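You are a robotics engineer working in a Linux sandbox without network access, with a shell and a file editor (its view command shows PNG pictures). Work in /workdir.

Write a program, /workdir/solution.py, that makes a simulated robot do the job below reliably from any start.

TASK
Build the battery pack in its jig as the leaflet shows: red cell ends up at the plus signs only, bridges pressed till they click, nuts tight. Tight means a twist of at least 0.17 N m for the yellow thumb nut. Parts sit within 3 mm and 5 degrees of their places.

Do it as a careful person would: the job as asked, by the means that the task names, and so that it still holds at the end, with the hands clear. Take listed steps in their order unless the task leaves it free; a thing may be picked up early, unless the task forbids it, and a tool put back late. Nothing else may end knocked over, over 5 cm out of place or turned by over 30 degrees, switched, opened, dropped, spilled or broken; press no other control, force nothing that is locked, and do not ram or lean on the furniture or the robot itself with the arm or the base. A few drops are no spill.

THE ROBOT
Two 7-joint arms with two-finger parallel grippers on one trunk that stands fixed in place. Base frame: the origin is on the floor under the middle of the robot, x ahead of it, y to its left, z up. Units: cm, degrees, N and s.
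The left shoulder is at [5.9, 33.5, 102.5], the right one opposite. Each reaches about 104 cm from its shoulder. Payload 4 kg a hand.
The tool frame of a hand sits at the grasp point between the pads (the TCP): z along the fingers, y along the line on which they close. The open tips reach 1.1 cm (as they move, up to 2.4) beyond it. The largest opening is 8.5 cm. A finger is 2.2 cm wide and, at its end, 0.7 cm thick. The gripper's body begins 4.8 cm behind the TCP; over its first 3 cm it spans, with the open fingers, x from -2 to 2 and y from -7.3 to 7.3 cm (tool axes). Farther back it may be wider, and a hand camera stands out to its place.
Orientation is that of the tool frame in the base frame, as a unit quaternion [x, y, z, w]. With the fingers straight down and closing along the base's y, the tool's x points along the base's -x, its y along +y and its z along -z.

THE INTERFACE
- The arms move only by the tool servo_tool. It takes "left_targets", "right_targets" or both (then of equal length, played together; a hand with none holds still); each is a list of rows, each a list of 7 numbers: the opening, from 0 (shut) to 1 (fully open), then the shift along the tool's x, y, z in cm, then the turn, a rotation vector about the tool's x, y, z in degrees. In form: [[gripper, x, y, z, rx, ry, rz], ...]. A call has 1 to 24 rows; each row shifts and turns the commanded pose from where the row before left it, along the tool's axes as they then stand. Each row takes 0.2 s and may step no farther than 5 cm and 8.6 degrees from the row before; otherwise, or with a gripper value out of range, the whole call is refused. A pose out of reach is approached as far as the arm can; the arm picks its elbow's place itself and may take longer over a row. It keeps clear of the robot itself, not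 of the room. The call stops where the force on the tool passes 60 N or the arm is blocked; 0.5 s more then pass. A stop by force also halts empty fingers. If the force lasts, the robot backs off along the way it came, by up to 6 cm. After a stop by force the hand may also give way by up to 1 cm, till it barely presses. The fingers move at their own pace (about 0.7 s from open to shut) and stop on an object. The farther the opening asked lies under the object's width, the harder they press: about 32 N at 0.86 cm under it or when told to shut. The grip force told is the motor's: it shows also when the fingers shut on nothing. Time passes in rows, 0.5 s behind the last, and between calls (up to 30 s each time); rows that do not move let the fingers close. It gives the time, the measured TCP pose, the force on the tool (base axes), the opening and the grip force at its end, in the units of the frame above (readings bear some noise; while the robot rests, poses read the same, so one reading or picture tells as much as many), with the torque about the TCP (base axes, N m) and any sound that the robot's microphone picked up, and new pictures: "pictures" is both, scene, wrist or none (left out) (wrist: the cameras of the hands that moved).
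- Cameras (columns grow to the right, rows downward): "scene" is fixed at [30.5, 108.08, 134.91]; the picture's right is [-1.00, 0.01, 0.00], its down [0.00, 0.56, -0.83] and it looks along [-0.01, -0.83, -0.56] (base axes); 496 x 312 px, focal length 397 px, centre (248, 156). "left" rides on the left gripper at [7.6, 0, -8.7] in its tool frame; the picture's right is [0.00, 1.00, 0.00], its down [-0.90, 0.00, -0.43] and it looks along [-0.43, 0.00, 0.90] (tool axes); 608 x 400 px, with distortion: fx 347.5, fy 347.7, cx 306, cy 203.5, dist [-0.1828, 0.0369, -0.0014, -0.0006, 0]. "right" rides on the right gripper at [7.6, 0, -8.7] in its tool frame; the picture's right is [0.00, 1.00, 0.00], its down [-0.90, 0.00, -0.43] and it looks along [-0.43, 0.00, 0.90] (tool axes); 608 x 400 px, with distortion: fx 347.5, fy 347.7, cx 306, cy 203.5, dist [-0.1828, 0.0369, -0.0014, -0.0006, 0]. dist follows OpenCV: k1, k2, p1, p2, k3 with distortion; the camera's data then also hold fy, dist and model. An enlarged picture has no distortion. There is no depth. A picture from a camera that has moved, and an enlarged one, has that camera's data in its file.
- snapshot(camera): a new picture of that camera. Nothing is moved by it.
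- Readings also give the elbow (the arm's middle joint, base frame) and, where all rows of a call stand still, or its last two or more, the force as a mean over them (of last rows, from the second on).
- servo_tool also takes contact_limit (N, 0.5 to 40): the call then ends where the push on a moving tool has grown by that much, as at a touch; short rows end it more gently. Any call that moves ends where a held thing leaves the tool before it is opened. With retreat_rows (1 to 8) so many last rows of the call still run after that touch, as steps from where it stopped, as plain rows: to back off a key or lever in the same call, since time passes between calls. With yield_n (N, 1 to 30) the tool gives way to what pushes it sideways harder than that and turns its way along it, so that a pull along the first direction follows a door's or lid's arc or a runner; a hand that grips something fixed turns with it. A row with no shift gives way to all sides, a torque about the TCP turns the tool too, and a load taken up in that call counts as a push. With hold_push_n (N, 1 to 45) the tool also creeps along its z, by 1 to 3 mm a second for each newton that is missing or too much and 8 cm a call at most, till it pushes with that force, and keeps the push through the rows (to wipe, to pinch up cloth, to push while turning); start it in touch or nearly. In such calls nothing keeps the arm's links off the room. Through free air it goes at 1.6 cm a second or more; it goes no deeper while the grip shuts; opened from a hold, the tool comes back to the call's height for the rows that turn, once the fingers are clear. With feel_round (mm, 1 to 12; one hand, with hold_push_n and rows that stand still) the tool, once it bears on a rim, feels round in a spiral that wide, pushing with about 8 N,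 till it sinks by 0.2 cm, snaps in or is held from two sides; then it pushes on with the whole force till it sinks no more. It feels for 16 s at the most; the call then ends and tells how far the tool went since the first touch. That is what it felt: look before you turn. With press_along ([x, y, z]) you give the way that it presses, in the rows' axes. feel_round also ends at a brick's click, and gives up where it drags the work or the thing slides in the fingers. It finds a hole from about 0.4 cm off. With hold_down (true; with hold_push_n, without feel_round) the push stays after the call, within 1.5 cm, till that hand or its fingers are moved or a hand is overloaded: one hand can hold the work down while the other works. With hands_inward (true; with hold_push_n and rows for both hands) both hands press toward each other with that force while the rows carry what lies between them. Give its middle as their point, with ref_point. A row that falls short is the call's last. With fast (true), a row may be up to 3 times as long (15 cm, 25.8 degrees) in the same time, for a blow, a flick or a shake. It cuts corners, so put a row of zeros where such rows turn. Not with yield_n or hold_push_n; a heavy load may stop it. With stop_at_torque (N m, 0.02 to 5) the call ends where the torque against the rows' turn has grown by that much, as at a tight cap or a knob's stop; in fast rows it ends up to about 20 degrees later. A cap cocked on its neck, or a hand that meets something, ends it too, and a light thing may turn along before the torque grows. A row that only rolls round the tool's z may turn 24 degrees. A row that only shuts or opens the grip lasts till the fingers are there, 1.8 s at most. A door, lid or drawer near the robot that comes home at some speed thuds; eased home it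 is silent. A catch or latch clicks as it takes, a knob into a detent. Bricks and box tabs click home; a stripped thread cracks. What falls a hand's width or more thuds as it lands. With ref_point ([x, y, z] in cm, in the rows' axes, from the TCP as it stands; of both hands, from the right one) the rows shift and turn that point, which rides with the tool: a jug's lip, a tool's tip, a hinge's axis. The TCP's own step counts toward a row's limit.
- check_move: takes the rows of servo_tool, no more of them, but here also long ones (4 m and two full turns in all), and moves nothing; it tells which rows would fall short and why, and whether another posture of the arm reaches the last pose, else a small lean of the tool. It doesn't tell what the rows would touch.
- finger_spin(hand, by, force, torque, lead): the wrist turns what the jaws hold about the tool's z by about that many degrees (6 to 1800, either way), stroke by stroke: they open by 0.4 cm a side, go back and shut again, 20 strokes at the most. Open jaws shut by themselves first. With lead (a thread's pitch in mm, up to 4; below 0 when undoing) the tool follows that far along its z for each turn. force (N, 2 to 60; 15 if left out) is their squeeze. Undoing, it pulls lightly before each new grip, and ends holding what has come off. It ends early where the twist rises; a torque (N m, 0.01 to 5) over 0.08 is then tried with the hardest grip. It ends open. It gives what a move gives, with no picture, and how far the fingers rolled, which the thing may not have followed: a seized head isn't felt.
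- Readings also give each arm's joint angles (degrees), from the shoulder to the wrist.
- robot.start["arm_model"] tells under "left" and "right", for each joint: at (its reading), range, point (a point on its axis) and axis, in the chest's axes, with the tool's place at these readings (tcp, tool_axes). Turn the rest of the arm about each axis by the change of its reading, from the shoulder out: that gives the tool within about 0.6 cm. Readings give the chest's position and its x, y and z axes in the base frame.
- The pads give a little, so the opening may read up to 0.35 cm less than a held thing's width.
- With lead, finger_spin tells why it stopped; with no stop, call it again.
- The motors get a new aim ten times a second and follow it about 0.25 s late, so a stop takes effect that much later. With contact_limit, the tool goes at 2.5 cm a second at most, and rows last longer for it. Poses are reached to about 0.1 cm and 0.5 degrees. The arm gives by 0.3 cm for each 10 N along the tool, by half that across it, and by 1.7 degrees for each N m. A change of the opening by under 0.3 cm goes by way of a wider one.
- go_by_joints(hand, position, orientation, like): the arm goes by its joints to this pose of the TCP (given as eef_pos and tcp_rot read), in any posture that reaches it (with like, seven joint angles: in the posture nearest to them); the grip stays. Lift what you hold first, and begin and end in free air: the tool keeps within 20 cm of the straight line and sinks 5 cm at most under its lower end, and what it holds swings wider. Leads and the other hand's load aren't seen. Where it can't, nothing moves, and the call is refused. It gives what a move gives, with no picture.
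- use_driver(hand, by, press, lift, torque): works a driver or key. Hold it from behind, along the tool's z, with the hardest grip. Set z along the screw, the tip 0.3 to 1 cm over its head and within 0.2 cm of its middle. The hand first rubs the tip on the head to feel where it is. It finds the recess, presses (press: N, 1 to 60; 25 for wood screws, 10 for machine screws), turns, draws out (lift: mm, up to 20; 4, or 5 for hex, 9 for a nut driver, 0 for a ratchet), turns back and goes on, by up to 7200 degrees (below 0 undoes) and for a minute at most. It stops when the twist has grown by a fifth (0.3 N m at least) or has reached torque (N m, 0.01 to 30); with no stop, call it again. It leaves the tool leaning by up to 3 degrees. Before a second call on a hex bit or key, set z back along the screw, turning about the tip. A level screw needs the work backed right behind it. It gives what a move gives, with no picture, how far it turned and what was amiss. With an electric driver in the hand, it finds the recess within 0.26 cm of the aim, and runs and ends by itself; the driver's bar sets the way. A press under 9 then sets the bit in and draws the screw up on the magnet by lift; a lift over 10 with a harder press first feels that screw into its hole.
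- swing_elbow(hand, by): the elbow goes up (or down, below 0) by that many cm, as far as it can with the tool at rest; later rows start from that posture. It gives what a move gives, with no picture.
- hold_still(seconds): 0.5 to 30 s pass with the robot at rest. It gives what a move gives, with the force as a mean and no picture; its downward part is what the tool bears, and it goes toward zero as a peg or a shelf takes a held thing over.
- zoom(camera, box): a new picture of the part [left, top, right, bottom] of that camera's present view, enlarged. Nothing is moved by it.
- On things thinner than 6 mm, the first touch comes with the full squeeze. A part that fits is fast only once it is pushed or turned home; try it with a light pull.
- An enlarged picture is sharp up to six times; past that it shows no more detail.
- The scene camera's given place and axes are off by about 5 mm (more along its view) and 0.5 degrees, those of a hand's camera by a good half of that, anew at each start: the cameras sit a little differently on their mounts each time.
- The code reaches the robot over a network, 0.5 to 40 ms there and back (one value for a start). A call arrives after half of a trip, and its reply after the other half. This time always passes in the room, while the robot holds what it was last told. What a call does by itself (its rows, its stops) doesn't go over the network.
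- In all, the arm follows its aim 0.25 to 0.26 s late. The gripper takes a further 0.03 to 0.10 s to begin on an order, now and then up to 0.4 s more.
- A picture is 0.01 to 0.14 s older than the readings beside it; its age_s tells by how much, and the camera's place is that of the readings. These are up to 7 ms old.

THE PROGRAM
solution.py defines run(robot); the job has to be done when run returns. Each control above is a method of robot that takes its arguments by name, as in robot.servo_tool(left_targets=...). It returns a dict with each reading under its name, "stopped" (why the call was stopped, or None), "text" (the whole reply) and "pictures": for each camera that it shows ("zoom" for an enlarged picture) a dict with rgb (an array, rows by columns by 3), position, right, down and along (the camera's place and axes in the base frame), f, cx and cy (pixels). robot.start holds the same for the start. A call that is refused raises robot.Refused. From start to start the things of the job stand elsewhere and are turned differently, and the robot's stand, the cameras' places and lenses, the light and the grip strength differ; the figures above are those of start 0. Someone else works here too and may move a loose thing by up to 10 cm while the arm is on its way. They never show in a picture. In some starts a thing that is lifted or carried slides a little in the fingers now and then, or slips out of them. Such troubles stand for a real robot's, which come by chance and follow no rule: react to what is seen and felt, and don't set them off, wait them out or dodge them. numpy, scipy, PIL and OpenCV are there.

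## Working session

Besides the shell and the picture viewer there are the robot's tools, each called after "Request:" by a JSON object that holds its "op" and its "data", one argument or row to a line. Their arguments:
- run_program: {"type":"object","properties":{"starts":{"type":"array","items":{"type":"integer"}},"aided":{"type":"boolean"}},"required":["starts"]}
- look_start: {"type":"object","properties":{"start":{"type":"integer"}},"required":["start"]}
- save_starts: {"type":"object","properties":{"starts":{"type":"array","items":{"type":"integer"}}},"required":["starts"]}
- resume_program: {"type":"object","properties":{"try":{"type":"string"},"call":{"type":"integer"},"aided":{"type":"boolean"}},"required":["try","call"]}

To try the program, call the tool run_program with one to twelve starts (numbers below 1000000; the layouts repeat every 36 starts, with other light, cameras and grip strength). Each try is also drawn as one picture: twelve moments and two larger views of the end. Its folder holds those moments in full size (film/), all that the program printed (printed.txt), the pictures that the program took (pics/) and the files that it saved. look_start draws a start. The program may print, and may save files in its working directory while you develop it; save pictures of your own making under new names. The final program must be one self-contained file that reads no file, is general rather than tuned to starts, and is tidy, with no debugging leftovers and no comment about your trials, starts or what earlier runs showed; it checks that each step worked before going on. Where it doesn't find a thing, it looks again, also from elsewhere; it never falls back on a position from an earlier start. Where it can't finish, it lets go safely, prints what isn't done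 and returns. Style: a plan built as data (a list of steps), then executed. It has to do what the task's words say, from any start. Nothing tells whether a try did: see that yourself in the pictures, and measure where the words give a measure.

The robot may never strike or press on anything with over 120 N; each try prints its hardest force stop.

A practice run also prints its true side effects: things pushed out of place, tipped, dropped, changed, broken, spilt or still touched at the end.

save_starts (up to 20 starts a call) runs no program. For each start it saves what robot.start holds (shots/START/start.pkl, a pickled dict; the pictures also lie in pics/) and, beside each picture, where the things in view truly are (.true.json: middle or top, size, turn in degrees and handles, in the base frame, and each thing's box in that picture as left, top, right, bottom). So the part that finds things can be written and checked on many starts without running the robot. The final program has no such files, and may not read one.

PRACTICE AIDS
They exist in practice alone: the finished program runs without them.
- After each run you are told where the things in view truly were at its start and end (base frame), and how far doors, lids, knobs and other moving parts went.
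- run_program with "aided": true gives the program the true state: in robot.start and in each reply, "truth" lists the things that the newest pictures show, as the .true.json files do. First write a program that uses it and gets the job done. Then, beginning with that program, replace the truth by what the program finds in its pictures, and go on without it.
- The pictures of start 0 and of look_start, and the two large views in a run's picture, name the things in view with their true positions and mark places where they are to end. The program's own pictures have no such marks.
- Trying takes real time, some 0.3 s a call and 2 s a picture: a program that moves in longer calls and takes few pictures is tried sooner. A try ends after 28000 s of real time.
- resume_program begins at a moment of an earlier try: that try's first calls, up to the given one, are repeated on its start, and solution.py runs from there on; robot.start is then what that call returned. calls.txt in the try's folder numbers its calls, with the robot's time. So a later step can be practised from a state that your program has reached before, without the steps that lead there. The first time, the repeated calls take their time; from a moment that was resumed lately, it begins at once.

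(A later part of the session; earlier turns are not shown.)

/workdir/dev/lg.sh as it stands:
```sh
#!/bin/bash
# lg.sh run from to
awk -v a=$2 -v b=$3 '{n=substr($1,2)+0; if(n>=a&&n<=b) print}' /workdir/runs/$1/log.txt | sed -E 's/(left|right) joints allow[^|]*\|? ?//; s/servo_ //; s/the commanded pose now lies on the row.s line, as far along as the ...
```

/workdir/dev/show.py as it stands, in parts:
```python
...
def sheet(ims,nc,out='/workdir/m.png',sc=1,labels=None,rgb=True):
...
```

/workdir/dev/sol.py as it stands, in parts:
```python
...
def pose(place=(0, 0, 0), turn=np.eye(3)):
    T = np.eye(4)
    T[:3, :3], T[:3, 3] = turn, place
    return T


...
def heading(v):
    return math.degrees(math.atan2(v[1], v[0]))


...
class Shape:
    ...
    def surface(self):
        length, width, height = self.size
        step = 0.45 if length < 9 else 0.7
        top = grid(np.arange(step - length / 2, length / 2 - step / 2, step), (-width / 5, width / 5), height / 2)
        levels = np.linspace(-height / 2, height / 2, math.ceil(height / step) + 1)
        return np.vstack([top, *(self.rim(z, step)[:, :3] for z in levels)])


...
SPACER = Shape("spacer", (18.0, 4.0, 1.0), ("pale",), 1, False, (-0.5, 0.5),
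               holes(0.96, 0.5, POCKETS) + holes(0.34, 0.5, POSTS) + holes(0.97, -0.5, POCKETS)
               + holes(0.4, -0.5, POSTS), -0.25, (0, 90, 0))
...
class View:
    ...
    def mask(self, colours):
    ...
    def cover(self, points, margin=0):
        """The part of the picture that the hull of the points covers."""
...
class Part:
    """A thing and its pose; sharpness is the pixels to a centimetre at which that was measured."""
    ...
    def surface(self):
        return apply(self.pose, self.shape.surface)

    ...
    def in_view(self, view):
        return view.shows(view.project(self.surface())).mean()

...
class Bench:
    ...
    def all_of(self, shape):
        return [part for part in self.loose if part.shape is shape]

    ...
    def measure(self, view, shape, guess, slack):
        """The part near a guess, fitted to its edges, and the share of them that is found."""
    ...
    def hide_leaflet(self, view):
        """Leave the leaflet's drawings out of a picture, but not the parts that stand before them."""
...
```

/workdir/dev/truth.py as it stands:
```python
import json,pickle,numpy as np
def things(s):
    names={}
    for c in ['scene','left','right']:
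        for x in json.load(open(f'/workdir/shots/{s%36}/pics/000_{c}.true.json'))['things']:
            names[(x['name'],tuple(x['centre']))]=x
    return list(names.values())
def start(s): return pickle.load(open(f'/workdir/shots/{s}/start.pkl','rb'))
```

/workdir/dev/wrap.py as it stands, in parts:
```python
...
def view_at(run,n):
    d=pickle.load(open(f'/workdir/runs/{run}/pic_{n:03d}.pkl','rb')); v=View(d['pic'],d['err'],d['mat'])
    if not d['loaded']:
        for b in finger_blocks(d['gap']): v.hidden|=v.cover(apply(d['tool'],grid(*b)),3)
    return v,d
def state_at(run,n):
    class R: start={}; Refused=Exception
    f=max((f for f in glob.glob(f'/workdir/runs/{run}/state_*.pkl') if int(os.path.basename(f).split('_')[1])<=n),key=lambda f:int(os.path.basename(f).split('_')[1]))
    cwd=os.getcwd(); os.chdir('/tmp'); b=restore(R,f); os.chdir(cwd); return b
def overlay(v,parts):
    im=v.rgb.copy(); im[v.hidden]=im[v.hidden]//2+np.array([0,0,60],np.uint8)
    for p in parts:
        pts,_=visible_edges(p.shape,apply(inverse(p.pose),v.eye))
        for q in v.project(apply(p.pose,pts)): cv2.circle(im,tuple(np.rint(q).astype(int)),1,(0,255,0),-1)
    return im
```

View /workdir/runs/063_start312/film.png

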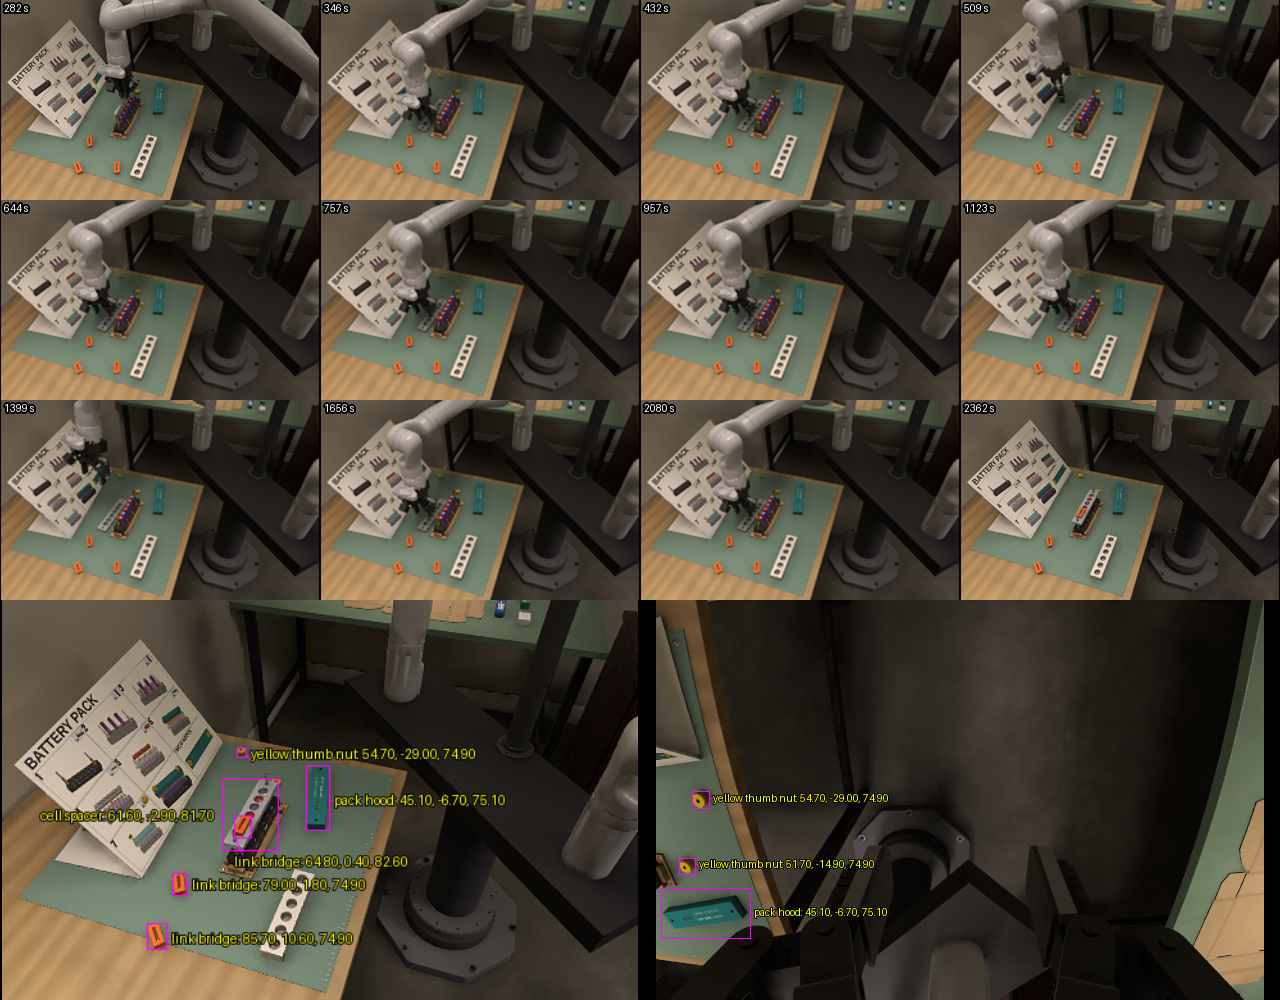

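```bash
cd /workdir && cat src/50_bench.py && cat dev/show.py && dev/lg.sh 063_start312 1019 1200 | grep -v "views_round\|tour" | cut -c1-200
```

```text
# ---------------------------------------------------------------- what is where on the bench

WORK_RADIUS = 52.0
MAP_SIZE = 130, 180
MAP = grid(np.arange(MAP_SIZE[0]), np.arange(MAP_SIZE[1]) - 90, 0)
LEAFLET_SURFACE = np.vstack([board(np.linspace(-21, 21, 29), np.linspace(0, 29.7, 30)),
                             grid((-21, 21), np.arange(20), 0.1),
                             *(grid(np.linspace(-21, 21, 15), 14.85 + 4.45 * s, 26.5 * (1 - s))
                               for s in np.linspace(0, 1, 10))])
POST_SURFACE = np.vstack([circle(0.5 if z < SLEEVE_TOP else 0.3, z, x, 8)[:, :3]
                          for x in POSTS for z in np.arange(POST_TIP, SIGN_Z, -0.4)])
# the moves after which a part looks much the same
LOOKALIKES = {BRIDGE: [pose(turn=END_OVER_END)], NUT: [pose(turn=END_OVER_END)],
              SPACER: [pose((way * PITCH, 0, 0)) for way in (-1, 1)]}


@dataclass(eq=False)
class Part:
    """A thing and its pose; sharpness is the pixels to a centimetre at which that was measured."""
    shape: Shape
    pose: np.ndarray
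    sharpness: float = 0.0

    @property
    def place(self):
        return self.pose[:3, 3]

    @property
    def on_end(self):
        """Whether it is a bar that stands on its end, where its faces are in shade."""
        return self.shape.extent(self.pose)[2] > 16

    def surface(self):
        return apply(self.pose, self.shape.surface)

    def update(self, seen):
        self.pose = min((seen.pose @ spin for spin in self.shape.spins), key=lambda T: turn_between(T, self.pose))
        self.sharpness = seen.sharpness

    def in_view(self, view):
        return view.shows(view.project(self.surface())).mean()

    def overlaps(self, other):
        inner = apply(inverse(self.pose), other.place + 0.6 * (other.surface() - other.place))
        return (np.abs(inner) < np.array(self.shape.size) / 2).all(1).any()

    def gap_to(self, other):
        return np.linalg.norm(self.surface()[:, None] - other.surface(), axis=2).min()

    def stands_on(self, point, margin=0.0):
        """Whether the point lies over or under this upright thing."""
        return (np.abs(apply(inverse(self.pose), point)[:2]) < np.array(self.shape.size[:2]) / 2 + margin).all()


class Bench:
    """The base, the leaflet, the loose parts and the fitted ones, as last seen."""

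    def __init__(self, base):
        self.base = base
        self.leaflet = None
        self.loose, self.fitted = [], []
        self.mat_seen = np.zeros(len(MAP), bool)

    @property
    def level(self):
        return self.base[2, 3]

    def all_of(self, shape):
        return [part for part in self.loose if part.shape is shape]

    def lacks(self, shape):
        return shape.count - sum(part.shape is shape for part in self.loose + self.fitted)

    def note_rest(self, shape, T):
        """Note a part that a hand has put down; no picture places a bar on end as well as the hand did."""
        self.loose.append(Part(shape, T, 30.0 if Part(shape, T).on_end else 5.0))

    def askew(self, part):
        """Whether it lies in some other way than standing on the table or in the rack."""
        return abs(part.pose[2, 2]) < 0.995 or part.place[2] - part.shape.size[2] / 2 > self.level + RACK_FLOOR + 0.3

    def on_mat(self, points):
        index = np.rint(points[:, :2] - MAP[0, :2]).astype(int)
        return self.mat_seen.reshape(MAP_SIZE)[tuple(index.clip(0, np.array(MAP_SIZE) - 1).T)].all()

    def jig(self):
        return Part(JIG, self.base @ pose(UP * JIG.size[2] / 2))

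    def obstacles(self, but=None):
        """Points on everything that a hand must keep off."""
        parts = [self.jig(), Part(BASE, self.base @ pose(UP * SIGN_Z / 2)), *self.loose, *self.fitted]
        points = [apply(self.base, POST_SURFACE), *(part.surface() for part in parts if part is not but)]
        return np.vstack(points if self.leaflet is None else [*points, apply(self.leaflet, LEAFLET_SURFACE)])

    def find_leaflet(self, views):
        if self.leaflet is None:
            steps = np.arange(-36, 37, LEAFLET_REST.step)
            found = spot(views, LEAFLET_REST, self.base[:3, 3] + grid(steps, steps, 0), 0.25)
            self.leaflet = found[0][1] if found else None
        if self.leaflet is not None:
            steps = np.arange(-3, 3.1, 0.4)
            found = spot(views, LEAFLET_REST, self.leaflet[:3, 3] + grid(steps, steps, 0), 0.25,
                         heading(self.leaflet[:3, 0]) + np.arange(-5, 5.1, 1.0))
            self.leaflet = found[0][1] if found else self.leaflet

    def measure_leaflet(self, views):
        if self.leaflet is not None:
            T, edges = fit_edges(views, BOARD, self.leaflet @ BOARD_ON_LEAFLET, (2, 2, 0, 0, 0, 4), self.leaflet)
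            self.leaflet = T @ inverse(BOARD_ON_LEAFLET) if edges > 0.6 else self.leaflet

    def measure(self, view, shape, guess, slack):
        """The part near a guess, fitted to its edges, and the share of them that is found."""
        under = flat(*guess[:2, 3], self.level, heading(guess[:3, 0]))
        round_it = apply(under, border(*np.add(shape.size[:2], 1), 0, 0.5))
        wood, mat = (view.test(round_it, (colour,))[1].sum() for colour in ("wood", "mat"))
        racked = shape is CELL and upright(guess) and any(rack.stands_on(guess[:3, 3]) for rack in self.all_of(RACK))
        foot = self.level + (RACK_FLOOR if racked else -MAT_THICKNESS * (wood > 4 * mat + 3))
        level = squared(guess)
        drop = level[2, 3] - shape.extent(level)[2] / 2 - foot
        if abs(drop) < 0.45 and turn_between(level, guess) < 5:
            guess = shifted(level, -UP * drop)
        floor = self.level + RACK.size[2] + 0.3 if racked else -math.inf
        turn = 0.0 if shape.round and abs(guess[2, 2]) > 0.995 else math.degrees(2 * slack / max(shape.size))
        T, edges = fit_edges([view], shape, guess, (slack, slack, 0, 0, 0, turn), floor=floor)
        return Part(shape, T, view.scale(T[:3, 3]) * edges * Part(shape, T).in_view(view)), edges

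    def sightings(self, view, shapes):
        """The loose parts of these shapes in a picture; no two of them claim the same pixels."""
        def mistaken(new):
            own = view.cover(new.surface()) & view.mask(new.shape.colours)
            return (own & fitted).sum() > 0.3 * own.sum()

        def credit(new, edges):
            """It takes a clear picture to show that a part has another face up than was thought."""
            thought = next((part.pose[2, 2] for part in self.all_of(new.shape) if part.overlaps(new)), 1.0)
            clear = edges > 0.8 and new.shape not in (SPACER, HOOD)
            return 1.0 if new.shape is CELL or abs(new.pose[2, 2] - thought) < 0.5 else 0.97 * clear

        fitted = np.any([view.hidden] + [view.cover(part.surface(), 1)
                                         for part in self.fitted if part.shape in shapes], 0)
        candidates = [(1.0, *self.measure(view, part.shape, part.pose, max(0.4, 3 / part.sharpness)))
                      for part in self.loose if part.shape in shapes and part.in_view(view) > 0.4]
        for rest in (rest for rest in RESTS if rest.shape in shapes):
            places = likely_places(view, rest, self.level, self.base[:3, 3], WORK_RADIUS)
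            for score, spotted in spot([view], rest, places)[:3 * rest.shape.count]:
                part, edges = self.measure(view, rest.shape, spotted @ pose(UP * rest.height, rest.turn), 0.6)
                if (edges > 0.65 and part.in_view(view) > 0.93 and not self.jig().stands_on(part.place)
                        and not mistaken(part)):
                    candidates.append((0.8 + 0.2 * score, part, edges))
        candidates += [(0.95 * weight, *self.measure(view, part.shape, part.pose @ other, 0.6))
                       for weight, part, _ in candidates if not self.askew(part)
                       for other in LOOKALIKES.get(part.shape, ())]
        candidates = [(weight * edges * credit(part, edges), part, edges) for weight, part, edges in candidates]
        found, claimed = [], np.zeros_like(view.hidden)
        for merit, part, edges in sorted(candidates, key=lambda candidate: -candidate[0]):
            covered = view.cover(part.surface()) & ~view.hidden
            coloured = covered.any() and view.mask(part.shape.colours)[covered].mean() > 0.25
            if merit and edges > (0.4 if part.on_end else 0.52 if coloured else 0.7) and claimed[covered].mean() < 0.6:
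                found.append(part)
                claimed |= covered
        return found

    def vanished(self, view, part):
        """Whether the picture shows the bare table where the part should be."""
        inner = part.place + 0.7 * (part.surface() - part.place)
        (seen, bare), (_, own) = view.test(inner, TABLE), view.test(inner, part.shape.colours)
        return view.scale(part.place) > 6 and seen.mean() > 0.6 and (bare.sum() - 3 * own.sum()) > 0.65 * seen.sum()

    def hide_leaflet(self, view):
        """Leave the leaflet's drawings out of a picture, but not the parts that stand before them."""
        if self.leaflet is not None:
            covered = view.cover(apply(self.leaflet, LEAFLET_SURFACE))
            for part in self.loose:
                if (apply(inverse(self.leaflet), (view.eye, part.place)) @ BOARD_ON_LEAFLET[:3, 2] > 0).all():
                    covered &= ~view.cover(part.surface(), 2)
            view.hidden |= covered

    def unexplained(self, view, shape):
        """The patches of a shape's colours that no known thing accounts for."""
        self.hide_leaflet(view)
        for part in self.loose + self.fitted:
            if part.shape.colours == shape.colours:
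                view.hidden |= view.cover(part.surface(), 2)
        return list(patches(view, shape, self.level))

    def observe(self, view):
        """Bring the loose parts up to date with a picture. Gives those that it shows."""
        self.hide_leaflet(view)
        self.mat_seen |= view.test(MAP + UP * self.level, ("mat",))[1]
        shown = []
        for alike in ((RACK, SPACER), (HOOD,), (CELL,), (BRIDGE,), (NUT,)):
            wanted = [shape for shape in alike if sum(part.shape is shape for part in self.fitted) < shape.count]
            for new in self.sightings(view, wanted):
                rivals = [part for part in self.loose if part.shape in alike and part not in shown
                          and new.overlaps(part)]
                known = next((part for part in rivals if part.shape is new.shape), None)
                if known is None:
                    self.loose.append(new)
                elif new.sharpness > 0.8 * known.sharpness or gap_xy(known.place, new.place) > 6 / new.sharpness:
                    known.update(new)
                self.loose = [part for part in self.loose if part is known or part not in rivals]
                shown.append(known or new)
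        self.loose = [part for part in self.loose if part in shown or not self.vanished(view, part)]
        return shown
import cv2,numpy as np
def sheet(ims,nc,out='/workdir/m.png',sc=1,labels=None,rgb=True):
    h=max(i.shape[0] for i in ims);w=max(i.shape[1] for i in ims);res=[]
    for k,i in enumerate(ims):
        if i.ndim==2: i=np.dstack([i]*3)
        a=np.zeros((h,w,3),np.uint8);a[:i.shape[0],:i.shape[1]]=i[:,:,::-1] if rgb else i
        a=cv2.resize(a,None,fx=sc,fy=sc,interpolation=cv2.INTER_AREA if sc<1 else cv2.INTER_CUBIC)
        if labels: cv2.putText(a,str(labels[k]),(3,12),0,0.45,(0,255,255),1)
        res.append(a)
    while len(res)%nc: res.append(np.zeros_like(res[0]))
    cv2.imwrite(out,np.vstack([np.hstack(res[i:i+nc]) for i in range(0,len(res),nc)]))
[1019 1986s] approach>follow_part>look_at snapshot right pic 320
[1019 1986s] PRINT Trouble: the spacer is never where it was seen.
[1019 1986s] TROUBLE the spacer is never where it was seen
[1020 1987s] recover>grip r 1 [70.68,-3.98,78.5] F [0.4,-1.0,0.2] g 4.59 0.1 
[1021 1988s] recover r 3 [70.61,-3.87,84.33] F [0.6,0.7,-1.1] g 4.59 0.1 
[1037 2028s] approach>travel r 18 [70.78,-3.9,82.57] F [-0.7,0.1,0.8] g 4.62 0.1 
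[1039 2029s] approach>follow_part>look_at snapshot right pic 326
[1040 2029s] approach>follow_part>look_at>shows_wide_mouth zoom right pic 327
[1041 2038s] approach>travel r 7 [70.55,-3.98,82.4] F [-0.1,-0.3,-0.1] g 4.62 0.1 
[1043 2039s] approach>follow_part>look_at snapshot right pic 328
[1044 2039s] approach>follow_part>look_at>shows_wide_mouth zoom right pic 329
[1045 2041s] approach r 3 {cl: 6} [70.75,-3.9,78.48] F [-0.1,-0.4,-0.4] g 4.62 0.0 
[1047 2042s] approach>follow_part>look_at snapshot right pic 330
[1063 2080s] approach>travel r 18 [70.54,-4.03,82.45] F [-1.0,0.5,1.1] g 4.62 0.3 
[1065 2081s] approach>follow_part>look_at snapshot right pic 336
[1066 2081s] approach>follow_part>look_at>shows_wide_mouth zoom right pic 337
[1067 2089s] approach>travel r 7 [70.77,-3.84,82.51] F [0.6,-0.6,0.3] g 4.62 0.0 
[1069 2090s] approach>follow_part>look_at snapshot right pic 338
[1070 2090s] approach>follow_part>look_at>shows_wide_mouth zoom right pic 339
[1071 2093s] approach r 3 {cl: 6} [70.67,-4.05,78.38] F [0.3,0.2,0.4] g 4.62 0.0 
[1073 2094s] approach>follow_part>look_at snapshot right pic 340
[1089 2130s] approach>travel r 18 [70.65,-3.9,82.5] F [0.4,0.0,0.0] g 4.6 0.1 
[1091 2131s] approach>follow_part>look_at snapshot right pic 346
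[1092 2131s] approach>follow_part>look_at>shows_wide_mouth zoom right pic 347
[1093 2137s] approach>travel r 7 [70.69,-3.92,82.48] F [0.1,-0.7,-0.2] g 4.6 0.0 
[1095 2138s] approach>follow_part>look_at snapshot right pic 348
[1096 2138s] approach>follow_part>look_at>shows_wide_mouth zoom right pic 349
[1097 2141s] approach r 3 {cl: 6} [70.51,-3.96,78.55] F [0.0,0.3,0.8] g 4.6 0.0 
[1099 2142s] approach>follow_part>look_at snapshot right pic 350
[1100 2142s] approach>follow_part>look_at>shows_wide_mouth zoom right pic 351
[1101 2143s] take r 2 [70.7,-3.9,77.87] F [0.8,0.3,-0.4] g 4.6 0.0 
[1102 2144s] take r 3 {cl: 4} [70.58,-3.97,76.72] F [1.0,-0.4,0.4] g 4.6 0.0 
[1103 2146s] take>grip r 1 [70.67,-3.91,76.79] F [-0.5,-0.9,3.1] g 4.01 26.8 
[1104 2147s] take r 3 [70.56,-4.01,79.02] F [-0.1,-0.8,-1.5] g 4.01 26.9 
[1105 2150s] put>travel r 13 [68.99,-13.31,79.4] F [0.0,-0.5,0.1] g 0.0 20.7 stopped in row 13 : the held thing left the tool; the commanded pose is now the measured one
[1105 2150s] PRINT Trouble: the spacer slipped out of the fingers.
[1105 2150s] TROUBLE the spacer slipped out of the fingers
[1106 2151s] recover>grip r 1 [69.0,-13.3,79.44] F [1.4,0.6,0.2] g 0.0 20.5 
[1107 2152s] recover r 3 [68.92,-13.34,85.37] F [-0.4,0.4,-0.7] g 0.0 20.7 
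[1108 2155s] recover r hold_s 0 {seconds: 2} [68.95,-13.36,85.39] F [0.0,0.6,-0.7] g 0.0 20.6 
[1123 2174s] AFTER DROP spacer [ 68.99 -13.31 79.4 ] [(acer,[64.1,-15.7,74.7],-150.0,180)] lacks 0
[1124 2179s] approach>travel r 15 [64.11,-15.87,82.54] F [0.0,0.7,0.2] g 5.29 0.1 
[1126 2180s] approach>follow_part>look_at snapshot right pic 357
[1127 2180s] approach>follow_part>look_at>shows_wide_mouth zoom right pic 358
[1128 2187s] approach>travel>travel r 17 [35.03,-63.78,108.21] F [0.9,0.6,0.7] g 5.29 0.0 
[1129 2192s] approach>travel l 24 [56.79,-14.23,88.73] F [0.4,0.5,-0.2] g 5.34 0.1 
[1130 2194s] approach>travel l 6 [58.02,-19.5,81.17] F [-0.1,0.3,0.8] g 5.34 0.2 
[1132 2196s] approach>follow_part>look_at snapshot left pic 359
[1133 2196s] approach>follow_part>look_at>shows_wide_mouth zoom left pic 360
[1134 2199s] approach l 3 {cl: 6} [60.48,-17.88,78.26] F [-0.4,-0.6,-0.8] g 5.34 0.1 
[1136 2200s] approach>follow_part>look_at snapshot left pic 361
[1137 2200s] approach>follow_part>look_at>shows_wide_mouth zoom left pic 362
[1138 2202s] take l 2 [60.8,-17.65,77.73] F [0.0,-0.8,-0.8] g 5.34 0.0 
[1139 2203s] take l 5 {cl: 4} [61.82,-16.98,76.77] F [-0.3,-0.4,0.1] g 5.34 0.0 
[1140 2205s] take>grip l 1 [61.86,-16.92,76.76] F [-0.1,-0.9,0.2] g 4.02 26.7 
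[1141 2206s] take l 3 [61.93,-16.89,79.26] F [-0.2,-0.6,-0.1] g 4.02 26.6 
[1142 2211s] put>travel l 24 [62.95,-10.31,95.43] F [-0.3,0.6,0.7] g 4.02 26.5 
[1143 2213s] put>travel l 4 [63.0,-10.24,88.13] F [-0.4,0.3,0.2] g 4.02 27.0 
[1145 2214s] put>check_grip snapshot left pic 363
[1145 2214s] LOAD stay spacer pitch 38 fit [0. 0.02 0.12] turn 0.0 e 0.66 true [ 0.05 0.09 -0.13] 90
[1145 2214s] LOAD slid spacer pitch 38 fit [0. 0.02 0.12] turn 0.0 e 0.64 true [ 0.05 0.09 -0.13] 90
[1145 2214s] LOAD full spacer pitch 38 fit [0.2 0.01 0.03] turn 1.2 e 0.62 true [ 0.05 0.09 -0.13] 90
[1146 2215s] put l 3 {cl: 4} [62.98,-10.36,87.05] F [0.5,0.8,-1.2] g 4.02 26.1 
[1147 2216s] put l 2 {cl: 4} [63.01,-10.37,86.58] F [0.1,-0.7,-1.0] g 4.02 27.0 
[1148 2218s] put l 10 {cl: 4} [63.0,-10.31,85.8] F [0.2,0.3,1.0] g 4.02 26.8 stopped in row 6 : TOUCH; 
[1149 2219s] let_go>grip l 1 [62.99,-10.32,85.79] F [-0.3,0.0,-0.4] g 5.15 0.1 
[1150 2220s] let_go l 2 [62.4,-9.15,87.31] F [-0.3,0.6,0.5] g 5.15 0.1 
[1151 2226s] approach>travel>travel l 20 [34.84,63.84,107.81] F [-1.0,0.7,-0.6] g 5.15 0.1 
[1152 2231s] approach>travel r 19 [66.53,-16.41,89.3] F [0.0,-0.4,0.3] g 5.29 0.0 
[1154 2232s] approach>follow_part>look_at snapshot right pic 364
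[1155 2235s] approach r 3 {cl: 6} [65.46,-14.51,85.92] F [-0.3,-0.3,0.2] g 5.29 0.0 
[1157 2236s] approach>follow_part>look_at snapshot right pic 365
[1158 2238s] take r 2 [65.36,-14.22,85.35] F [-0.3,-0.7,0.2] g 5.29 0.0 
[1159 2239s] take r 4 {cl: 4} [64.86,-13.63,84.31] F [0.3,-0.7,0.0] g 5.29 0.0 
[1160 2241s] take>grip r 1 [64.88,-13.67,84.33] F [0.1,0.9,-1.4] g 4.0 26.7 
[1161 2242s] take r 3 [64.89,-13.67,86.89] F [-0.3,0.2,-0.3] g 4.0 26.8 
[1162 2248s] put>travel r 24 [68.26,-10.11,85.55] F [0.1,0.5,-0.3] g 4.0 27.1 
[1163 2251s] put>travel r 13 [69.38,-9.03,79.04] F [-0.3,0.5,-0.5] g 4.0 26.4 
[1165 2252s] put>check_grip snapshot right pic 366
[1165 2252s] LOAD stay spacer pitch 57 fit [0. 0.03 0. ] turn 0.0 e 0.99 true [ 0. -0.02 0. ] 0
[1165 2252s] LOAD slid spacer pitch 57 fit [-0. 0.03 0. ] turn 0.0 e 0.98 true [ 0. -0.02 0. ] 0
[1165 2252s] LOAD full spacer pitch 57 fit [0.04 0.03 0.06] turn -0.1 e 1.00 true [ 0. -0.02 0. ] 0
[1166 2253s] put r 3 {cl: 4} [69.54,-8.96,77.92] F [-1.3,-0.2,-0.1] g 4.0 26.7 
[1167 2254s] put r 2 {cl: 4} [69.54,-8.82,77.49] F [1.0,0.3,-0.9] g 4.0 26.8 
[1168 2256s] put r 10 {cl: 4} [69.48,-9.0,76.61] F [0.0,1.2,1.0] g 4.0 26.2 stopped in row 6 : TOUCH; 
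[1169 2257s] let_go>grip r 1 [69.48,-9.0,76.6] F [0.1,0.3,-0.3] g 5.05 0.0 
[1170 2258s] let_go r 3 [68.59,-10.49,77.89] F [-1.0,0.0,-0.8] g 5.05 0.1 
[1171 2262s] approach>travel>keep_posture r swing_ 0 {by: 30} [68.59,-10.5,77.86] F [0.4,-0.6,0.1] g 5.05 0.0 right hand out of reach,approached as far as the arm can: row 1
[1172 2266s] approach>travel r 14 [70.08,-8.06,82.41] F [-0.5,-0.8,0.1] g 5.36 0.1 
[1174 2267s] approach>follow_part>look_at snapshot right pic 367
[1175 2267s] approach>follow_part>look_at>shows_wide_mouth zoom right pic 368
[1176 2269s] approach r 3 {cl: 6} [69.97,-8.17,78.46] F [0.1,0.2,0.5] g 5.36 0.1 
[1178 2270s] approach>follow_part>look_at snapshot right pic 369
[1179 2270s] approach>follow_part>look_at>shows_wide_mouth zoom right pic 370
[1180 2272s] take r 2 [70.06,-8.13,77.86] F [-0.8,-0.5,0.6] g 5.36 0.1 
[1181 2273s] take r 3 {cl: 4} [70.09,-8.05,76.73] F [0.0,-0.4,0.2] g 5.36 0.0 
[1182 2274s] take>grip r 1 [70.02,-7.99,76.88] F [-0.3,0.1,1.6] g 4.0 26.6 
[1183 2275s] take r 3 [70.17,-8.06,79.22] F [-0.6,-0.3,-0.7] g 4.0 26.5 
[1184 2278s] put>travel r 12 [61.63,-2.95,89.77] F [0.5,0.0,-0.3] g 4.0 27.1 
[1186 2279s] put>check_grip snapshot right pic 371
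[1186 2279s] LOAD stay spacer pitch 0 fit [0. 0.02 0.11] turn -0.0 e 0.68 true [ 0.03 -0.01 -0.05] 0
[1186 2279s] LOAD slid spacer pitch 0 fit [0. 0.02 0.11] turn -0.0 e 0.67 true [ 0.03 -0.01 -0.05] 0
[1186 2279s] LOAD full spacer pitch 0 fit [0.1 0.02 0.03] turn 0.3 e 0.88 true [ 0.03 -0.01 -0.05] 0
[1187 2281s] put r 3 {cl: 4} [61.59,-2.83,88.55] F [-0.6,0.3,-0.9] g 4.0 26.7 
[1188 2282s] put r 2 {cl: 4} [61.53,-2.91,88.08] F [0.3,-0.7,0.7] g 4.0 27.2 
[1189 2283s] put r 24 {cl: 4} [61.64,-2.93,87.73] F [-0.5,0.6,0.7] g 4.0 27.0 stopped in row 4 : TOUCH; 
[1190 2288s] put r 3 {hold_push_n: 8,feel_round: 3} [61.58,-2.85,83.87] F [-0.2,-0.2,-0.2] g 4.0 26.8 the right tool went since the first touch: [-0.07,0.04,-3.83] | stopped in row 3 : it sank and bea
[1191 2289s] let_go>grip r 1 [61.57,-2.86,83.86] F [-0.3,0.0,1.2] g 5.02 0.0 
[1192 2290s] let_go r 2 [61.64,-2.83,85.67] F [0.1,0.1,-0.1] g 5.02 0.2 
[1194 2291s] snapshot right pic 372
[1194 2291s] SEATED 0.85 [-0.02 -0.11 -0.03]
[1194 2291s] DONE 6 real 2649 [[46,58,44,58,-38,76,37],[-41,15,8,83,-2,82,3]]
[1195 2296s] approach>travel>travel r 21 [35.0,-64.04,108.03] F [-1.1,0.7,-0.5] g 5.02 0.1 
[1196 2300s] approach>travel l 18 [73.64,16.76,83.01] F [-0.5,-1.2,-0.1] g 3.22 0.0 
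[1198 2302s] approach>follow_part>look_at snapshot left pic 373
[1199 2304s] approach l 3 {cl: 6} [73.74,16.7,79.11] F [0.6,0.3,0.1] g 3.22 0.1 
```

```bash
cd /workdir && cat src/41_spot.py src/40_fit.py src/20_view.py
```

```text
# ---------------------------------------------------------------- spotting things by their colours

TABLE = ("mat", "wood")
END_OVER_END = rot((180, 0, 0))


@dataclass
class Probe:
    """Points round a thing, counted from the table under it, that show some colours or lack them."""
    points: np.ndarray
    colours: tuple
    share: float = 1.0
    shown: bool = True


@dataclass
class Rest:
    """A way in which a thing can stand or lie on the table, and what is then seen of it."""
    shape: Shape
    turn: np.ndarray
    height: float
    step: float
    yaws: np.ndarray
    probes: list


def border(length, width, z, step):
    return rectangle(length, width, z, step)[:, :3]


def ring(radius, z, count=10):
    return circle(radius, z, count=count)[:, :3]


def bar_rest(shape, *more):
    length, width, z = shape.size
    return Rest(shape, np.eye(3), z / 2, 0.5, np.arange(0, 180, 3.0), [
        Probe(grid((-8, -3, 3, 8), (-1.5, 1.5), z), shape.colours, 0.8),
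        Probe(border(length - 1, width - 1, z, 1.2), shape.colours),
        Probe(border(length + 1.4, width + 1.4, z, 1.2), shape.colours, shown=False),
        Probe(border(length + 3, width + 3, z / 2, 2.0), TABLE, 0.45), *more])


RESTS = [
    Rest(CELL, np.eye(3), 3.25, 0.25, np.zeros(1), [
        Probe(ring(0.63, 6.5), ("red",), 0.8), Probe(ring(1.5, 6.3), ("red",), shown=False),
        Probe(grid(0, 0, (1, 2, 3, 4, 5)), TABLE, 0.8, False)]),
    Rest(CELL, END_OVER_END, 3.25, 0.15, np.zeros(1), [
        Probe(ring(0.82, 6.8, 14), ("purple",), 0.85), Probe(ring(0.4, 6.8), ("purple", "red"), shown=False),
        Probe(grid(0, 0, (3, 4, 5)), TABLE, 0.8, False)]),
    Rest(BRIDGE, np.eye(3), 0.75, 0.3, np.arange(0, 180, 10.0), [
        Probe(border(3.6, 1.3, 1.4, 0.8), ("orange",)), Probe(border(5.4, 3.1, 1.1, 0.8), ("orange",), shown=False),
        Probe(border(6.6, 4.4, 0.5, 1.2), TABLE, 0.45)]),
    Rest(NUT, np.eye(3), 0.7, 0.25, np.zeros(1), [
        Probe(ring(0.75, 1.4), ("yellow",)), Probe(ring(1.7, 1.1, 14), ("yellow",), shown=False),
        Probe(ring(2.3, 0.5, 14), TABLE, 0.45)]),
    bar_rest(SPACER, Probe(grid(POCKETS, (-0.3, 0.3), 0.7), ("pale",), 0.6, False)),
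    bar_rest(HOOD),
    bar_rest(RACK),
]
BASE_REST = Rest(BASE, np.eye(3), 0.0, 0.7, np.arange(0, 180, 4.0), [
    Probe(grid((-8, 0, 8), (-1.5, 1.5), 2), ("mat", "teal", "pale"), 0.7, False),
    Probe(border(26, 12, 0, 3.0), ("mat",), 0.6), Probe(border(16.6, 2.4, SIGN_Z, 1.0), ("dark", "red"), 0.5),
    Probe(border(19.6, 5.6, 1.0, 1.2), ("mat",), shown=False), Probe(border(22.6, 8.2, 0.3, 1.2), ("mat",), 0.9)])

BOARD_ON_LEAFLET = pose((0, 0, 0.45), rot((60, 0, 0))) @ pose((0, BOARD.size[1] / 2, 0))


def board(across, up):
    """Points on the leaflet's slanting board; the leaflet's origin is under the middle of its lower edge."""
    return apply(BOARD_ON_LEAFLET, grid(across, up, 0) - (0, BOARD.size[1] / 2, 0))


LEAFLET_REST = Rest(None, np.eye(3), 0.0, 1.5, np.arange(0, 360, 4.0), [
    Probe(board((-19, -7, 7, 19), (1.5, 9)), ("pale",), 0.75),
    Probe(grid(np.arange(-20, 21, 4), (-1.5, -3), 0), TABLE, 0.85),
    Probe(board(np.arange(-20, 21, 2), 1.0), ("pale",)),
    Probe(board((-20, 20), np.arange(1, 29, 2)), ("pale",)),
    Probe(board((-22.5, 22.5), np.arange(0, 12, 1.5)), ("pale",), shown=False),
    Probe(board(np.arange(-18, 19, 4), np.arange(3, 29, 4)), TABLE, shown=False)])


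def agreement(views, probe, clouds):
    """How well the views bear out the probe at each of its placings, from 0 to 1."""
    seen, hits = np.sum([view.test(clouds, probe.colours) for view in views], axis=(0, -1))
    share = (hits if probe.shown else seen - hits) / np.maximum(seen, 0.6 * len(probe.points))
    return np.minimum(share / probe.share, 1) * (0.95 + 0.05 * share)


def spot(views, rest, places, least=0.5, yaws=None):
    """The scores and poses, best first and well apart, of the places at which the views show this rest."""
    yaws = rest.yaws if yaws is None else yaws
    turns = np.array([rot(UP * yaw).T for yaw in yaws])
    at, turn = np.divmod(np.arange(len(places) * len(turns)), len(turns))
    scores = np.ones(len(at))
    for probe in rest.probes:
        scores *= agreement(views, probe, places[at, None] + (probe.points @ turns)[turn])
        at, turn, scores = (a[scores >= least] for a in (at, turn, scores))
    found = []
    while len(scores):
        best = scores.argmax()
        away, off = np.linalg.norm(places[at] - places[at[best]], axis=1), wrap(yaws[turn] - yaws[turn[best]])
        alike = (away < 1.5) & (np.abs(off) < 25) & (scores > 0.96 * scores[best])
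        found.append((scores[best], flat(*places[at[alike]].mean(0), yaws[turn[best]] + off[alike].mean())))
        at, turn, scores = (a[away > max(1.5, 0.6 * np.abs(rest.probes[0].points[:, 0]).max())]
                            for a in (at, turn, scores))
    return found


def likely_places(view, rest, level, middle, radius):
    """Places on the table over which the view shows the rest's first colour."""
    first = rest.probes[0]
    width = 1 + 2 * round(0.6 * view.focal[0] / max(view.eye[2] - level, 10))
    mask = cv2.morphologyEx(np.uint8(view.mask(first.colours) & ~view.hidden), cv2.MORPH_OPEN, np.ones((2, 2)))
    pixels = np.argwhere(cv2.dilate(mask, np.ones((width, width)))[::2, ::2])[:, ::-1] * 2
    if not len(pixels):
        return np.zeros((0, 3))
    places = view.ground(pixels, level + first.points[:, 2].mean())[:, :2]
    places = places[np.linalg.norm(places - middle[:2], axis=1) < radius]
    places = np.unique(np.rint(places / rest.step) @ (1, 1j)) * rest.step
    return np.column_stack([places.real, places.imag, np.full(len(places), level)])

# ---------------------------------------------------------------- measuring a thing by its edges

PROFILE_STEP = 0.5


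def visible_edges(shape, eye):
    """Points on the edges that show from an eye in the shape's own axes, and each edge's direction."""
    found = []
    for z, face_shows in zip(shape.body, (eye[2] < shape.body[0], eye[2] > shape.body[1])):
        rim = shape.rim(z, 0.25 if shape.size[0] < 9 else 0.5)
        side_shows = ((eye - rim[:, :3]) * rim[:, 3:]).sum(1) > 0
        found.append(rim[face_shows ^ side_shows if shape is CELL else face_shows | side_shows])
    found += [mark for mark in shape.marks if (eye[2] - mark[0, 2]) * mark[0, 2] > 0]
    found = np.vstack(found)
    points, directions = found[:, :3], np.cross(UP, found[:, 3:])
    radius, away = shape.size[0] / 2, np.hypot(*eye[:2])
    if shape.round and away > 2 * radius:
        heights = np.arange(shape.body[0] + 0.3, shape.body[1] - 0.2, 0.35)
        flanks = [radius * bearing(heading(eye) + s * math.degrees(math.acos(radius / away))) + UP * z
                  for s in (-1, 1) for z in heights]
        points, directions = np.vstack([points, flanks]), np.vstack([directions, [UP] * len(flanks)])
    return points, directions


def edge_profiles(view, pixels, normals, reach):
    """How strongly the colour changes along each normal: for choosing an edge, and for placing it."""
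    steps = np.arange(-reach - 1, reach + 2) * PROFILE_STEP
    colours = view.sample(view.even, pixels[:, None] + steps[:, None] * normals[:, None])
    logs = np.log(colours + 0.08)
    change = logs[:, 2:] - logs[:, :-2]
    strength = np.linalg.norm(change - 0.6 * change.mean(-1, keepdims=True), axis=-1)
    return strength / (strength + 0.06), np.linalg.norm(colours[:, 2:] - colours[:, :-2], axis=-1)


def best_on_grid(strength, slopes, spread):
    """The move within the spread that lays the most edges onto changes of colour."""
    pixels_moved = np.percentile(np.abs(slopes), 90, axis=0) * spread
    counts = np.clip(np.rint(pixels_moved / 1.2), 0, 9).astype(int)
    moves = grid(*(np.arange(-n, n + 1) * s / max(n, 1) for n, s in zip(counts, spread)))
    slack = 1 + 2 * round(np.max(pixels_moved / np.maximum(counts, 1)) * 0.5 / PROFILE_STEP - 0.5)
    strength = cv2.dilate(strength, np.ones((1, max(slack, 1)), np.uint8))
    last = strength.shape[1] - 1
    index = np.clip(np.rint(moves @ slopes.T / PROFILE_STEP) + last // 2, 0, last).astype(int)
    scores = strength[np.arange(len(slopes)), index].mean(1) - 0.01 * ((moves / spread) ** 2).sum(1)
    return moves[scores.argmax()]


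def edge_offsets(strength, sharpness, doubt):
    """Pixels from each point to its edge, and how much that edge counts."""
    steps = (np.arange(strength.shape[1]) - strength.shape[1] // 2) * PROFILE_STEP
    peaks = (sharpness[:, 1:-1] >= sharpness[:, :-2]) & (sharpness[:, 1:-1] > sharpness[:, 2:])
    merit = peaks * strength[:, 1:-1] ** 2 * np.exp(-0.5 * (steps[1:-1] / doubt) ** 2)
    rows, at = np.arange(len(merit)), merit.argmax(1) + 1
    before, peak, after = (sharpness[rows, at + i] for i in (-1, 0, 1))
    between = np.clip(0.5 * (after - before) / np.maximum(2 * peak - before - after, 1e-6), -0.5, 0.5)
    return steps[at] + between * PROFILE_STEP, (merit.max(1) > 0) * np.clip(strength[rows, at] * 3 - 0.6, 0, 1)


def edges_in(view, shape, T, nudged, floor):
    """The pixels and normals of the edges that show at a pose, and how far they move toward each nudged pose."""
    points, directions = visible_edges(shape, apply(inverse(T), view.eye))
    shown = view.shows(view.project(apply(T, points))) & (apply(T, points)[:, 2] > floor)
    points, directions = points[shown], directions[shown]
    pixels = view.project(apply(T, points))
    normals = unit(view.project(apply(T, points + 0.01 * directions)) - pixels)[:, ::-1] * (1, -1)
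    return pixels, normals, np.array([((view.project(apply(N, points)) - pixels) * normals).sum(1) for N in nudged]).T


def circle_strength(view, T, radius):
    """How clearly a circle of this radius shows in the level plane of a pose, within 3 mm of its middle."""
    steps = np.arange(-0.3, 0.3, 0.015)
    rings = (apply(T, grid(steps, steps, 0)[:, None] + ring(radius + off, 0, 32)) for off in (-0.02, 0.02))
    inner, outer = (np.log(view.sample(view.even, view.project(points)) + 0.08) for points in rings)
    change = np.linalg.norm(outer - inner, axis=-1)
    return (change / (change + 0.06)).mean(1).max()


def fit_edges(views, shape, guess, spread, frame=None, floor=-math.inf):
    """The pose near a guess that fits the pictures, and the share of its edges that are found there.

    The spread tells how far it may shift and turn along each axis of the frame. Nothing shows below the floor.
    """
    frame = pose(guess[:3, 3]) if frame is None else frame
    free = np.flatnonzero(spread)
    spread = np.array(spread, float)[free]

    def moved(x):
        full = np.zeros(6)
        full[free] = x
        return frame @ pose(full[:3], rot(full[3:])) @ inverse(frame) @ guess

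    def profiles(reach):
        found = [edge_profiles(view, *edges[:2], reach) for view, edges in zip(views, shown) if len(edges[0])]
        return [np.vstack(kind) for kind in zip(*found)]

    x = np.zeros(len(free))
    for doubt in (None if len(free) < 5 else 4.0, 3.0, 2.0, 1.5, 1.2):
        shown = [edges_in(view, shape, moved(x), [moved(x + step) for step in 0.01 * np.eye(len(x))], floor)
                 for view in views]
        slopes = np.vstack([edges[2] for edges in shown]) / 0.01
        if len(slopes) < 12:
            return guess, 0.0
        if doubt is None:
            reach = math.ceil(min((np.abs(slopes) @ spread).max(), 80) / PROFILE_STEP)
            x = best_on_grid(profiles(reach)[0], slopes, spread)
            continue
        offsets, trust = edge_offsets(*profiles(round(5 * doubt)), doubt)
        step, prior = np.zeros(len(x)), np.diag(4 / spread ** 2)
        for _ in range(4):
            weights = trust / (1 + ((offsets - slopes @ step) / (0.45 * doubt)) ** 2)
            step = np.linalg.solve(slopes.T * weights @ slopes + prior, slopes.T * weights @ offsets - prior @ x)
        x = x + step
    near = max(1.2, 0.06 * views[0].scale(guess[:3, 3]))
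    return moved(x), float(np.mean(trust * (np.abs(offsets - slopes @ step) < near)))

# ---------------------------------------------------------------- pictures

PIXEL_MIDDLE = 0.5
MAT_RGB = np.array([0.80, 1.0, 0.88])
# hue from, hue to, least saturation, most saturation, least and most brightness against the mat's
COLOURS = {
    "mat": [(105, 170, 0.11, 0.36, 0.35, 2.0)],
    "wood": [(22, 44, 0.25, 0.56, 0.6, 9.0)],
    "purple": [(235, 300, 0.25, 1.0, 0.15, 9.0)],
    "red": [(325, 370, 0.28, 1.0, 0.25, 9.0)],
    "orange": [(10, 27, 0.52, 1.0, 0.3, 9.0), (10, 32, 0.62, 1.0, 0.3, 9.0), (10, 24, 0.4, 1.0, 1.5, 9.0)],
    "yellow": [(35, 58, 0.55, 1.0, 0.3, 9.0), (41, 58, 0.35, 1.0, 1.5, 9.0)],
    "teal": [(170, 200, 0.33, 1.0, 0.2, 9.0), (174, 205, 0.15, 1.0, 0.9, 9.0)],
    "pale": [(0, 360, 0.0, 0.15, 1.0, 9.0)],
    "dark": [(0, 360, 0.0, 0.6, 0.0, 0.68)],
}


class View:
    """A picture with its camera, whose place is corrected by the mount's known error."""

    def __init__(self, picture, error=np.zeros(6), mat=None):
        self.rgb = picture["rgb"]
        self.size = self.rgb.shape[1], self.rgb.shape[0]
        u, _, vt = np.linalg.svd(np.array([picture["right"], picture["down"], picture["along"]], float).T)
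        self.given = pose(picture["position"], u @ vt)
        self.focal = np.array([picture["f"], picture.get("fy", picture["f"])], float)
        self.centre = np.array([picture["cx"], picture["cy"]], float) - PIXEL_MIDDLE
        self.dist = np.array(picture.get("dist", np.zeros(5)), float)
        self.correct(error)
        self.hidden = np.zeros(self.rgb.shape[:2], bool)
        smooth = cv2.GaussianBlur(self.rgb.astype(np.float32) / 255, (0, 0), 0.7)
        self.mat = self.mat_colour(smooth, mat)
        self.even = smooth * (MAT_RGB / self.mat).astype(np.float32)
        self.hsv = cv2.cvtColor(self.even, cv2.COLOR_RGB2HSV)
        self.masks = {}

    @staticmethod
    def mat_colour(smooth, usual):
        """The green mat's colour in this picture: the measure of its brightness and colour cast."""
        pixels = smooth[::4, ::4]
        hue, saturation, value = cv2.split(cv2.cvtColor(np.ascontiguousarray(pixels), cv2.COLOR_RGB2HSV))
        green = (hue > 65) & (hue < 162) & (saturation > 0.1) & (saturation < 0.36) & (value > 0.18)
        if green.mean() > 0.05:
            return np.median(pixels[green], axis=0)
        return np.array([0.34, 0.4, 0.33]) if usual is None else usual

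    def correct(self, error):
        self.camera = self.given @ pose(error[:3], rot(error[3:]))
        self.eye = self.camera[:3, 3]

    def mask(self, colours):
        if colours not in self.masks:
            hue, saturation, value = cv2.split(self.hsv)
            found = np.zeros(hue.shape, bool)
            for first, last, grey, full, dim, bright in sum((COLOURS[name] for name in colours), []):
                found |= (((hue - first) % 360 <= last - first) & (saturation >= grey) & (saturation <= full)
                          & (value >= dim) & (value <= bright))
            self.masks[colours] = found
        return self.masks[colours]

    def test(self, points, colours):
        """For each point: whether it is in sight, and whether one of the colours shows there."""
        pixels = self.project(points)
        index = np.clip(np.rint(pixels), 0, np.array(self.size) - 1).astype(int)
        seen = self.shows(pixels)
        return seen, seen & self.mask(colours)[index[..., 1], index[..., 0]]

    def project(self, points):
        """Pixels of points; those behind the camera or far to its side land outside the picture."""
        local = (np.asarray(points, float) - self.eye) @ self.camera[:3, :3]
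        depth = np.maximum(local[..., 2], np.maximum(np.hypot(local[..., 0], local[..., 1]) / 2.0, 1e-3))
        x, y = local[..., 0] / depth, local[..., 1] / depth
        k1, k2, p1, p2, k3 = self.dist
        r2 = x * x + y * y
        bulge = 1 + r2 * (k1 + r2 * (k2 + r2 * k3))
        bent = np.stack([x * bulge + 2 * p1 * x * y + p2 * (r2 + 2 * x * x),
                         y * bulge + p1 * (r2 + 2 * y * y) + 2 * p2 * x * y], -1)
        return bent * self.focal + self.centre

    def ground(self, pixels, z):
        """Where the rays of pixels meet the level z."""
        lens = np.array([[self.focal[0], 0, self.centre[0]], [0, self.focal[1], self.centre[1]], [0, 0, 1]])
        level = cv2.undistortPointsIter(np.array(pixels, float).reshape(-1, 1, 2), lens, self.dist, None, None,
                                        (cv2.TERM_CRITERIA_COUNT, 15, 0)).reshape(-1, 2)
        rays = np.column_stack([level, np.ones(len(level))]) @ self.camera[:3, :3].T
        return self.eye + rays * ((z - self.eye[2]) / np.minimum(rays[:, 2], -0.02))[:, None]

    def sample(self, image, pixels):
        grid = np.asarray(pixels, np.float32)
        rows = grid.reshape(-1, grid.shape[-2], 2)
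        found = cv2.remap(image, rows, None, cv2.INTER_LINEAR, borderMode=cv2.BORDER_REPLICATE)
        return found.reshape(grid.shape[:-1] + image.shape[2:])

    def shows(self, pixels, border=2):
        pixels = np.asarray(pixels)
        inside = ((pixels >= border) & (pixels <= np.array(self.size) - 1 - border)).all(-1)
        index = np.clip(np.rint(pixels), 0, np.array(self.size) - 1).astype(int)
        return inside & ~self.hidden[index[..., 1], index[..., 0]]

    def cover(self, points, margin=0):
        """The part of the picture that the hull of the points covers."""
        covered = np.zeros(self.hidden.shape, np.uint8)
        ahead = points[(points - self.eye) @ self.camera[:3, 2] > 0.5]
        if len(ahead) > 2:
            hull = cv2.convexHull(np.rint(self.project(ahead)).astype(np.int32))
            cv2.fillConvexPoly(covered, hull, 1)
            cv2.polylines(covered, [hull], True, 1, 2 * margin + 1)
        return covered > 0

    def scale(self, point):
        """Pixels to a centimetre at that point."""
        return self.focal[0] / np.linalg.norm(point - self.eye)
```

```bash
cd /workdir && cat > /tmp/a.py <<'E'
import sys; sys.path.insert(0,'/workdir/dev')
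from wrap import *
from show import sheet
import copy
run='063_start312'
b=state_at(run,186); bench=b.bench
sp=bench.all_of(SPACER)[0]; print('examine',sp.place,heading(sp.pose[:3,0]),sp.pose[2,2],sp.sharpness)
ims=[]
for n in (190,194,198,224,250,1099):
    v,d=view_at(run,n)
    B=copy.copy(bench); B.loose=[Part(p.shape,p.pose.copy(),p.sharpness) for p in bench.loose]
    B.hide_leaflet(v)
    s=B.all_of(SPACER)[0]
    p,e=B.measure(v,SPACER,s.pose,0.4)
    cov=v.cover(p.surface())&~v.hidden
    print(n,'in_view %.2f'%s.in_view(v),'edges %.2f'%e,p.place,'%.1f'%heading(p.pose[:3,0]),'pale %.2f'%v.mask(('pale',))[cov].mean(),'val',np.median(v.hsv[cov],axis=0),'mat',v.mat)
    ims.append(overlay(v,[p]))
sheet(ims[:4],2)
E
python3 /tmp/a.py
```

```text
examine [66.36 -7.4  74.85] 39.51598772738892 0.999931727628731 10.0
190 in_view 0.91 edges 0.83 [66.43 -7.4  74.76] 39.4 pale 0.22 val [156.74   0.05   0.85] mat [0.44 0.51 0.44]
194 in_view 0.93 edges 0.81 [66.44 -7.42 74.76] 39.5 pale 0.22 val [154.19   0.05   0.85] mat [0.36 0.42 0.37]
198 in_view 0.55 edges 0.76 [66.44 -7.41 74.76] 39.5 pale 0.07 val [151.34   0.05   0.67] mat [0.33 0.39 0.34]
224 in_view 0.54 edges 0.76 [66.43 -7.39 74.76] 39.4 pale 0.08 val [150.78   0.05   0.67] mat [0.37 0.43 0.37]
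250 in_view 0.55 edges 0.77 [66.42 -7.39 74.76] 39.4 pale 0.08 val [151.76   0.05   0.67] mat [0.38 0.45 0.39]
1099 in_view 0.57 edges 0.75 [66.43 -7.4  74.76] 39.5 pale 0.08 val [153.38   0.05   0.69] mat [0.38 0.44 0.39]
```

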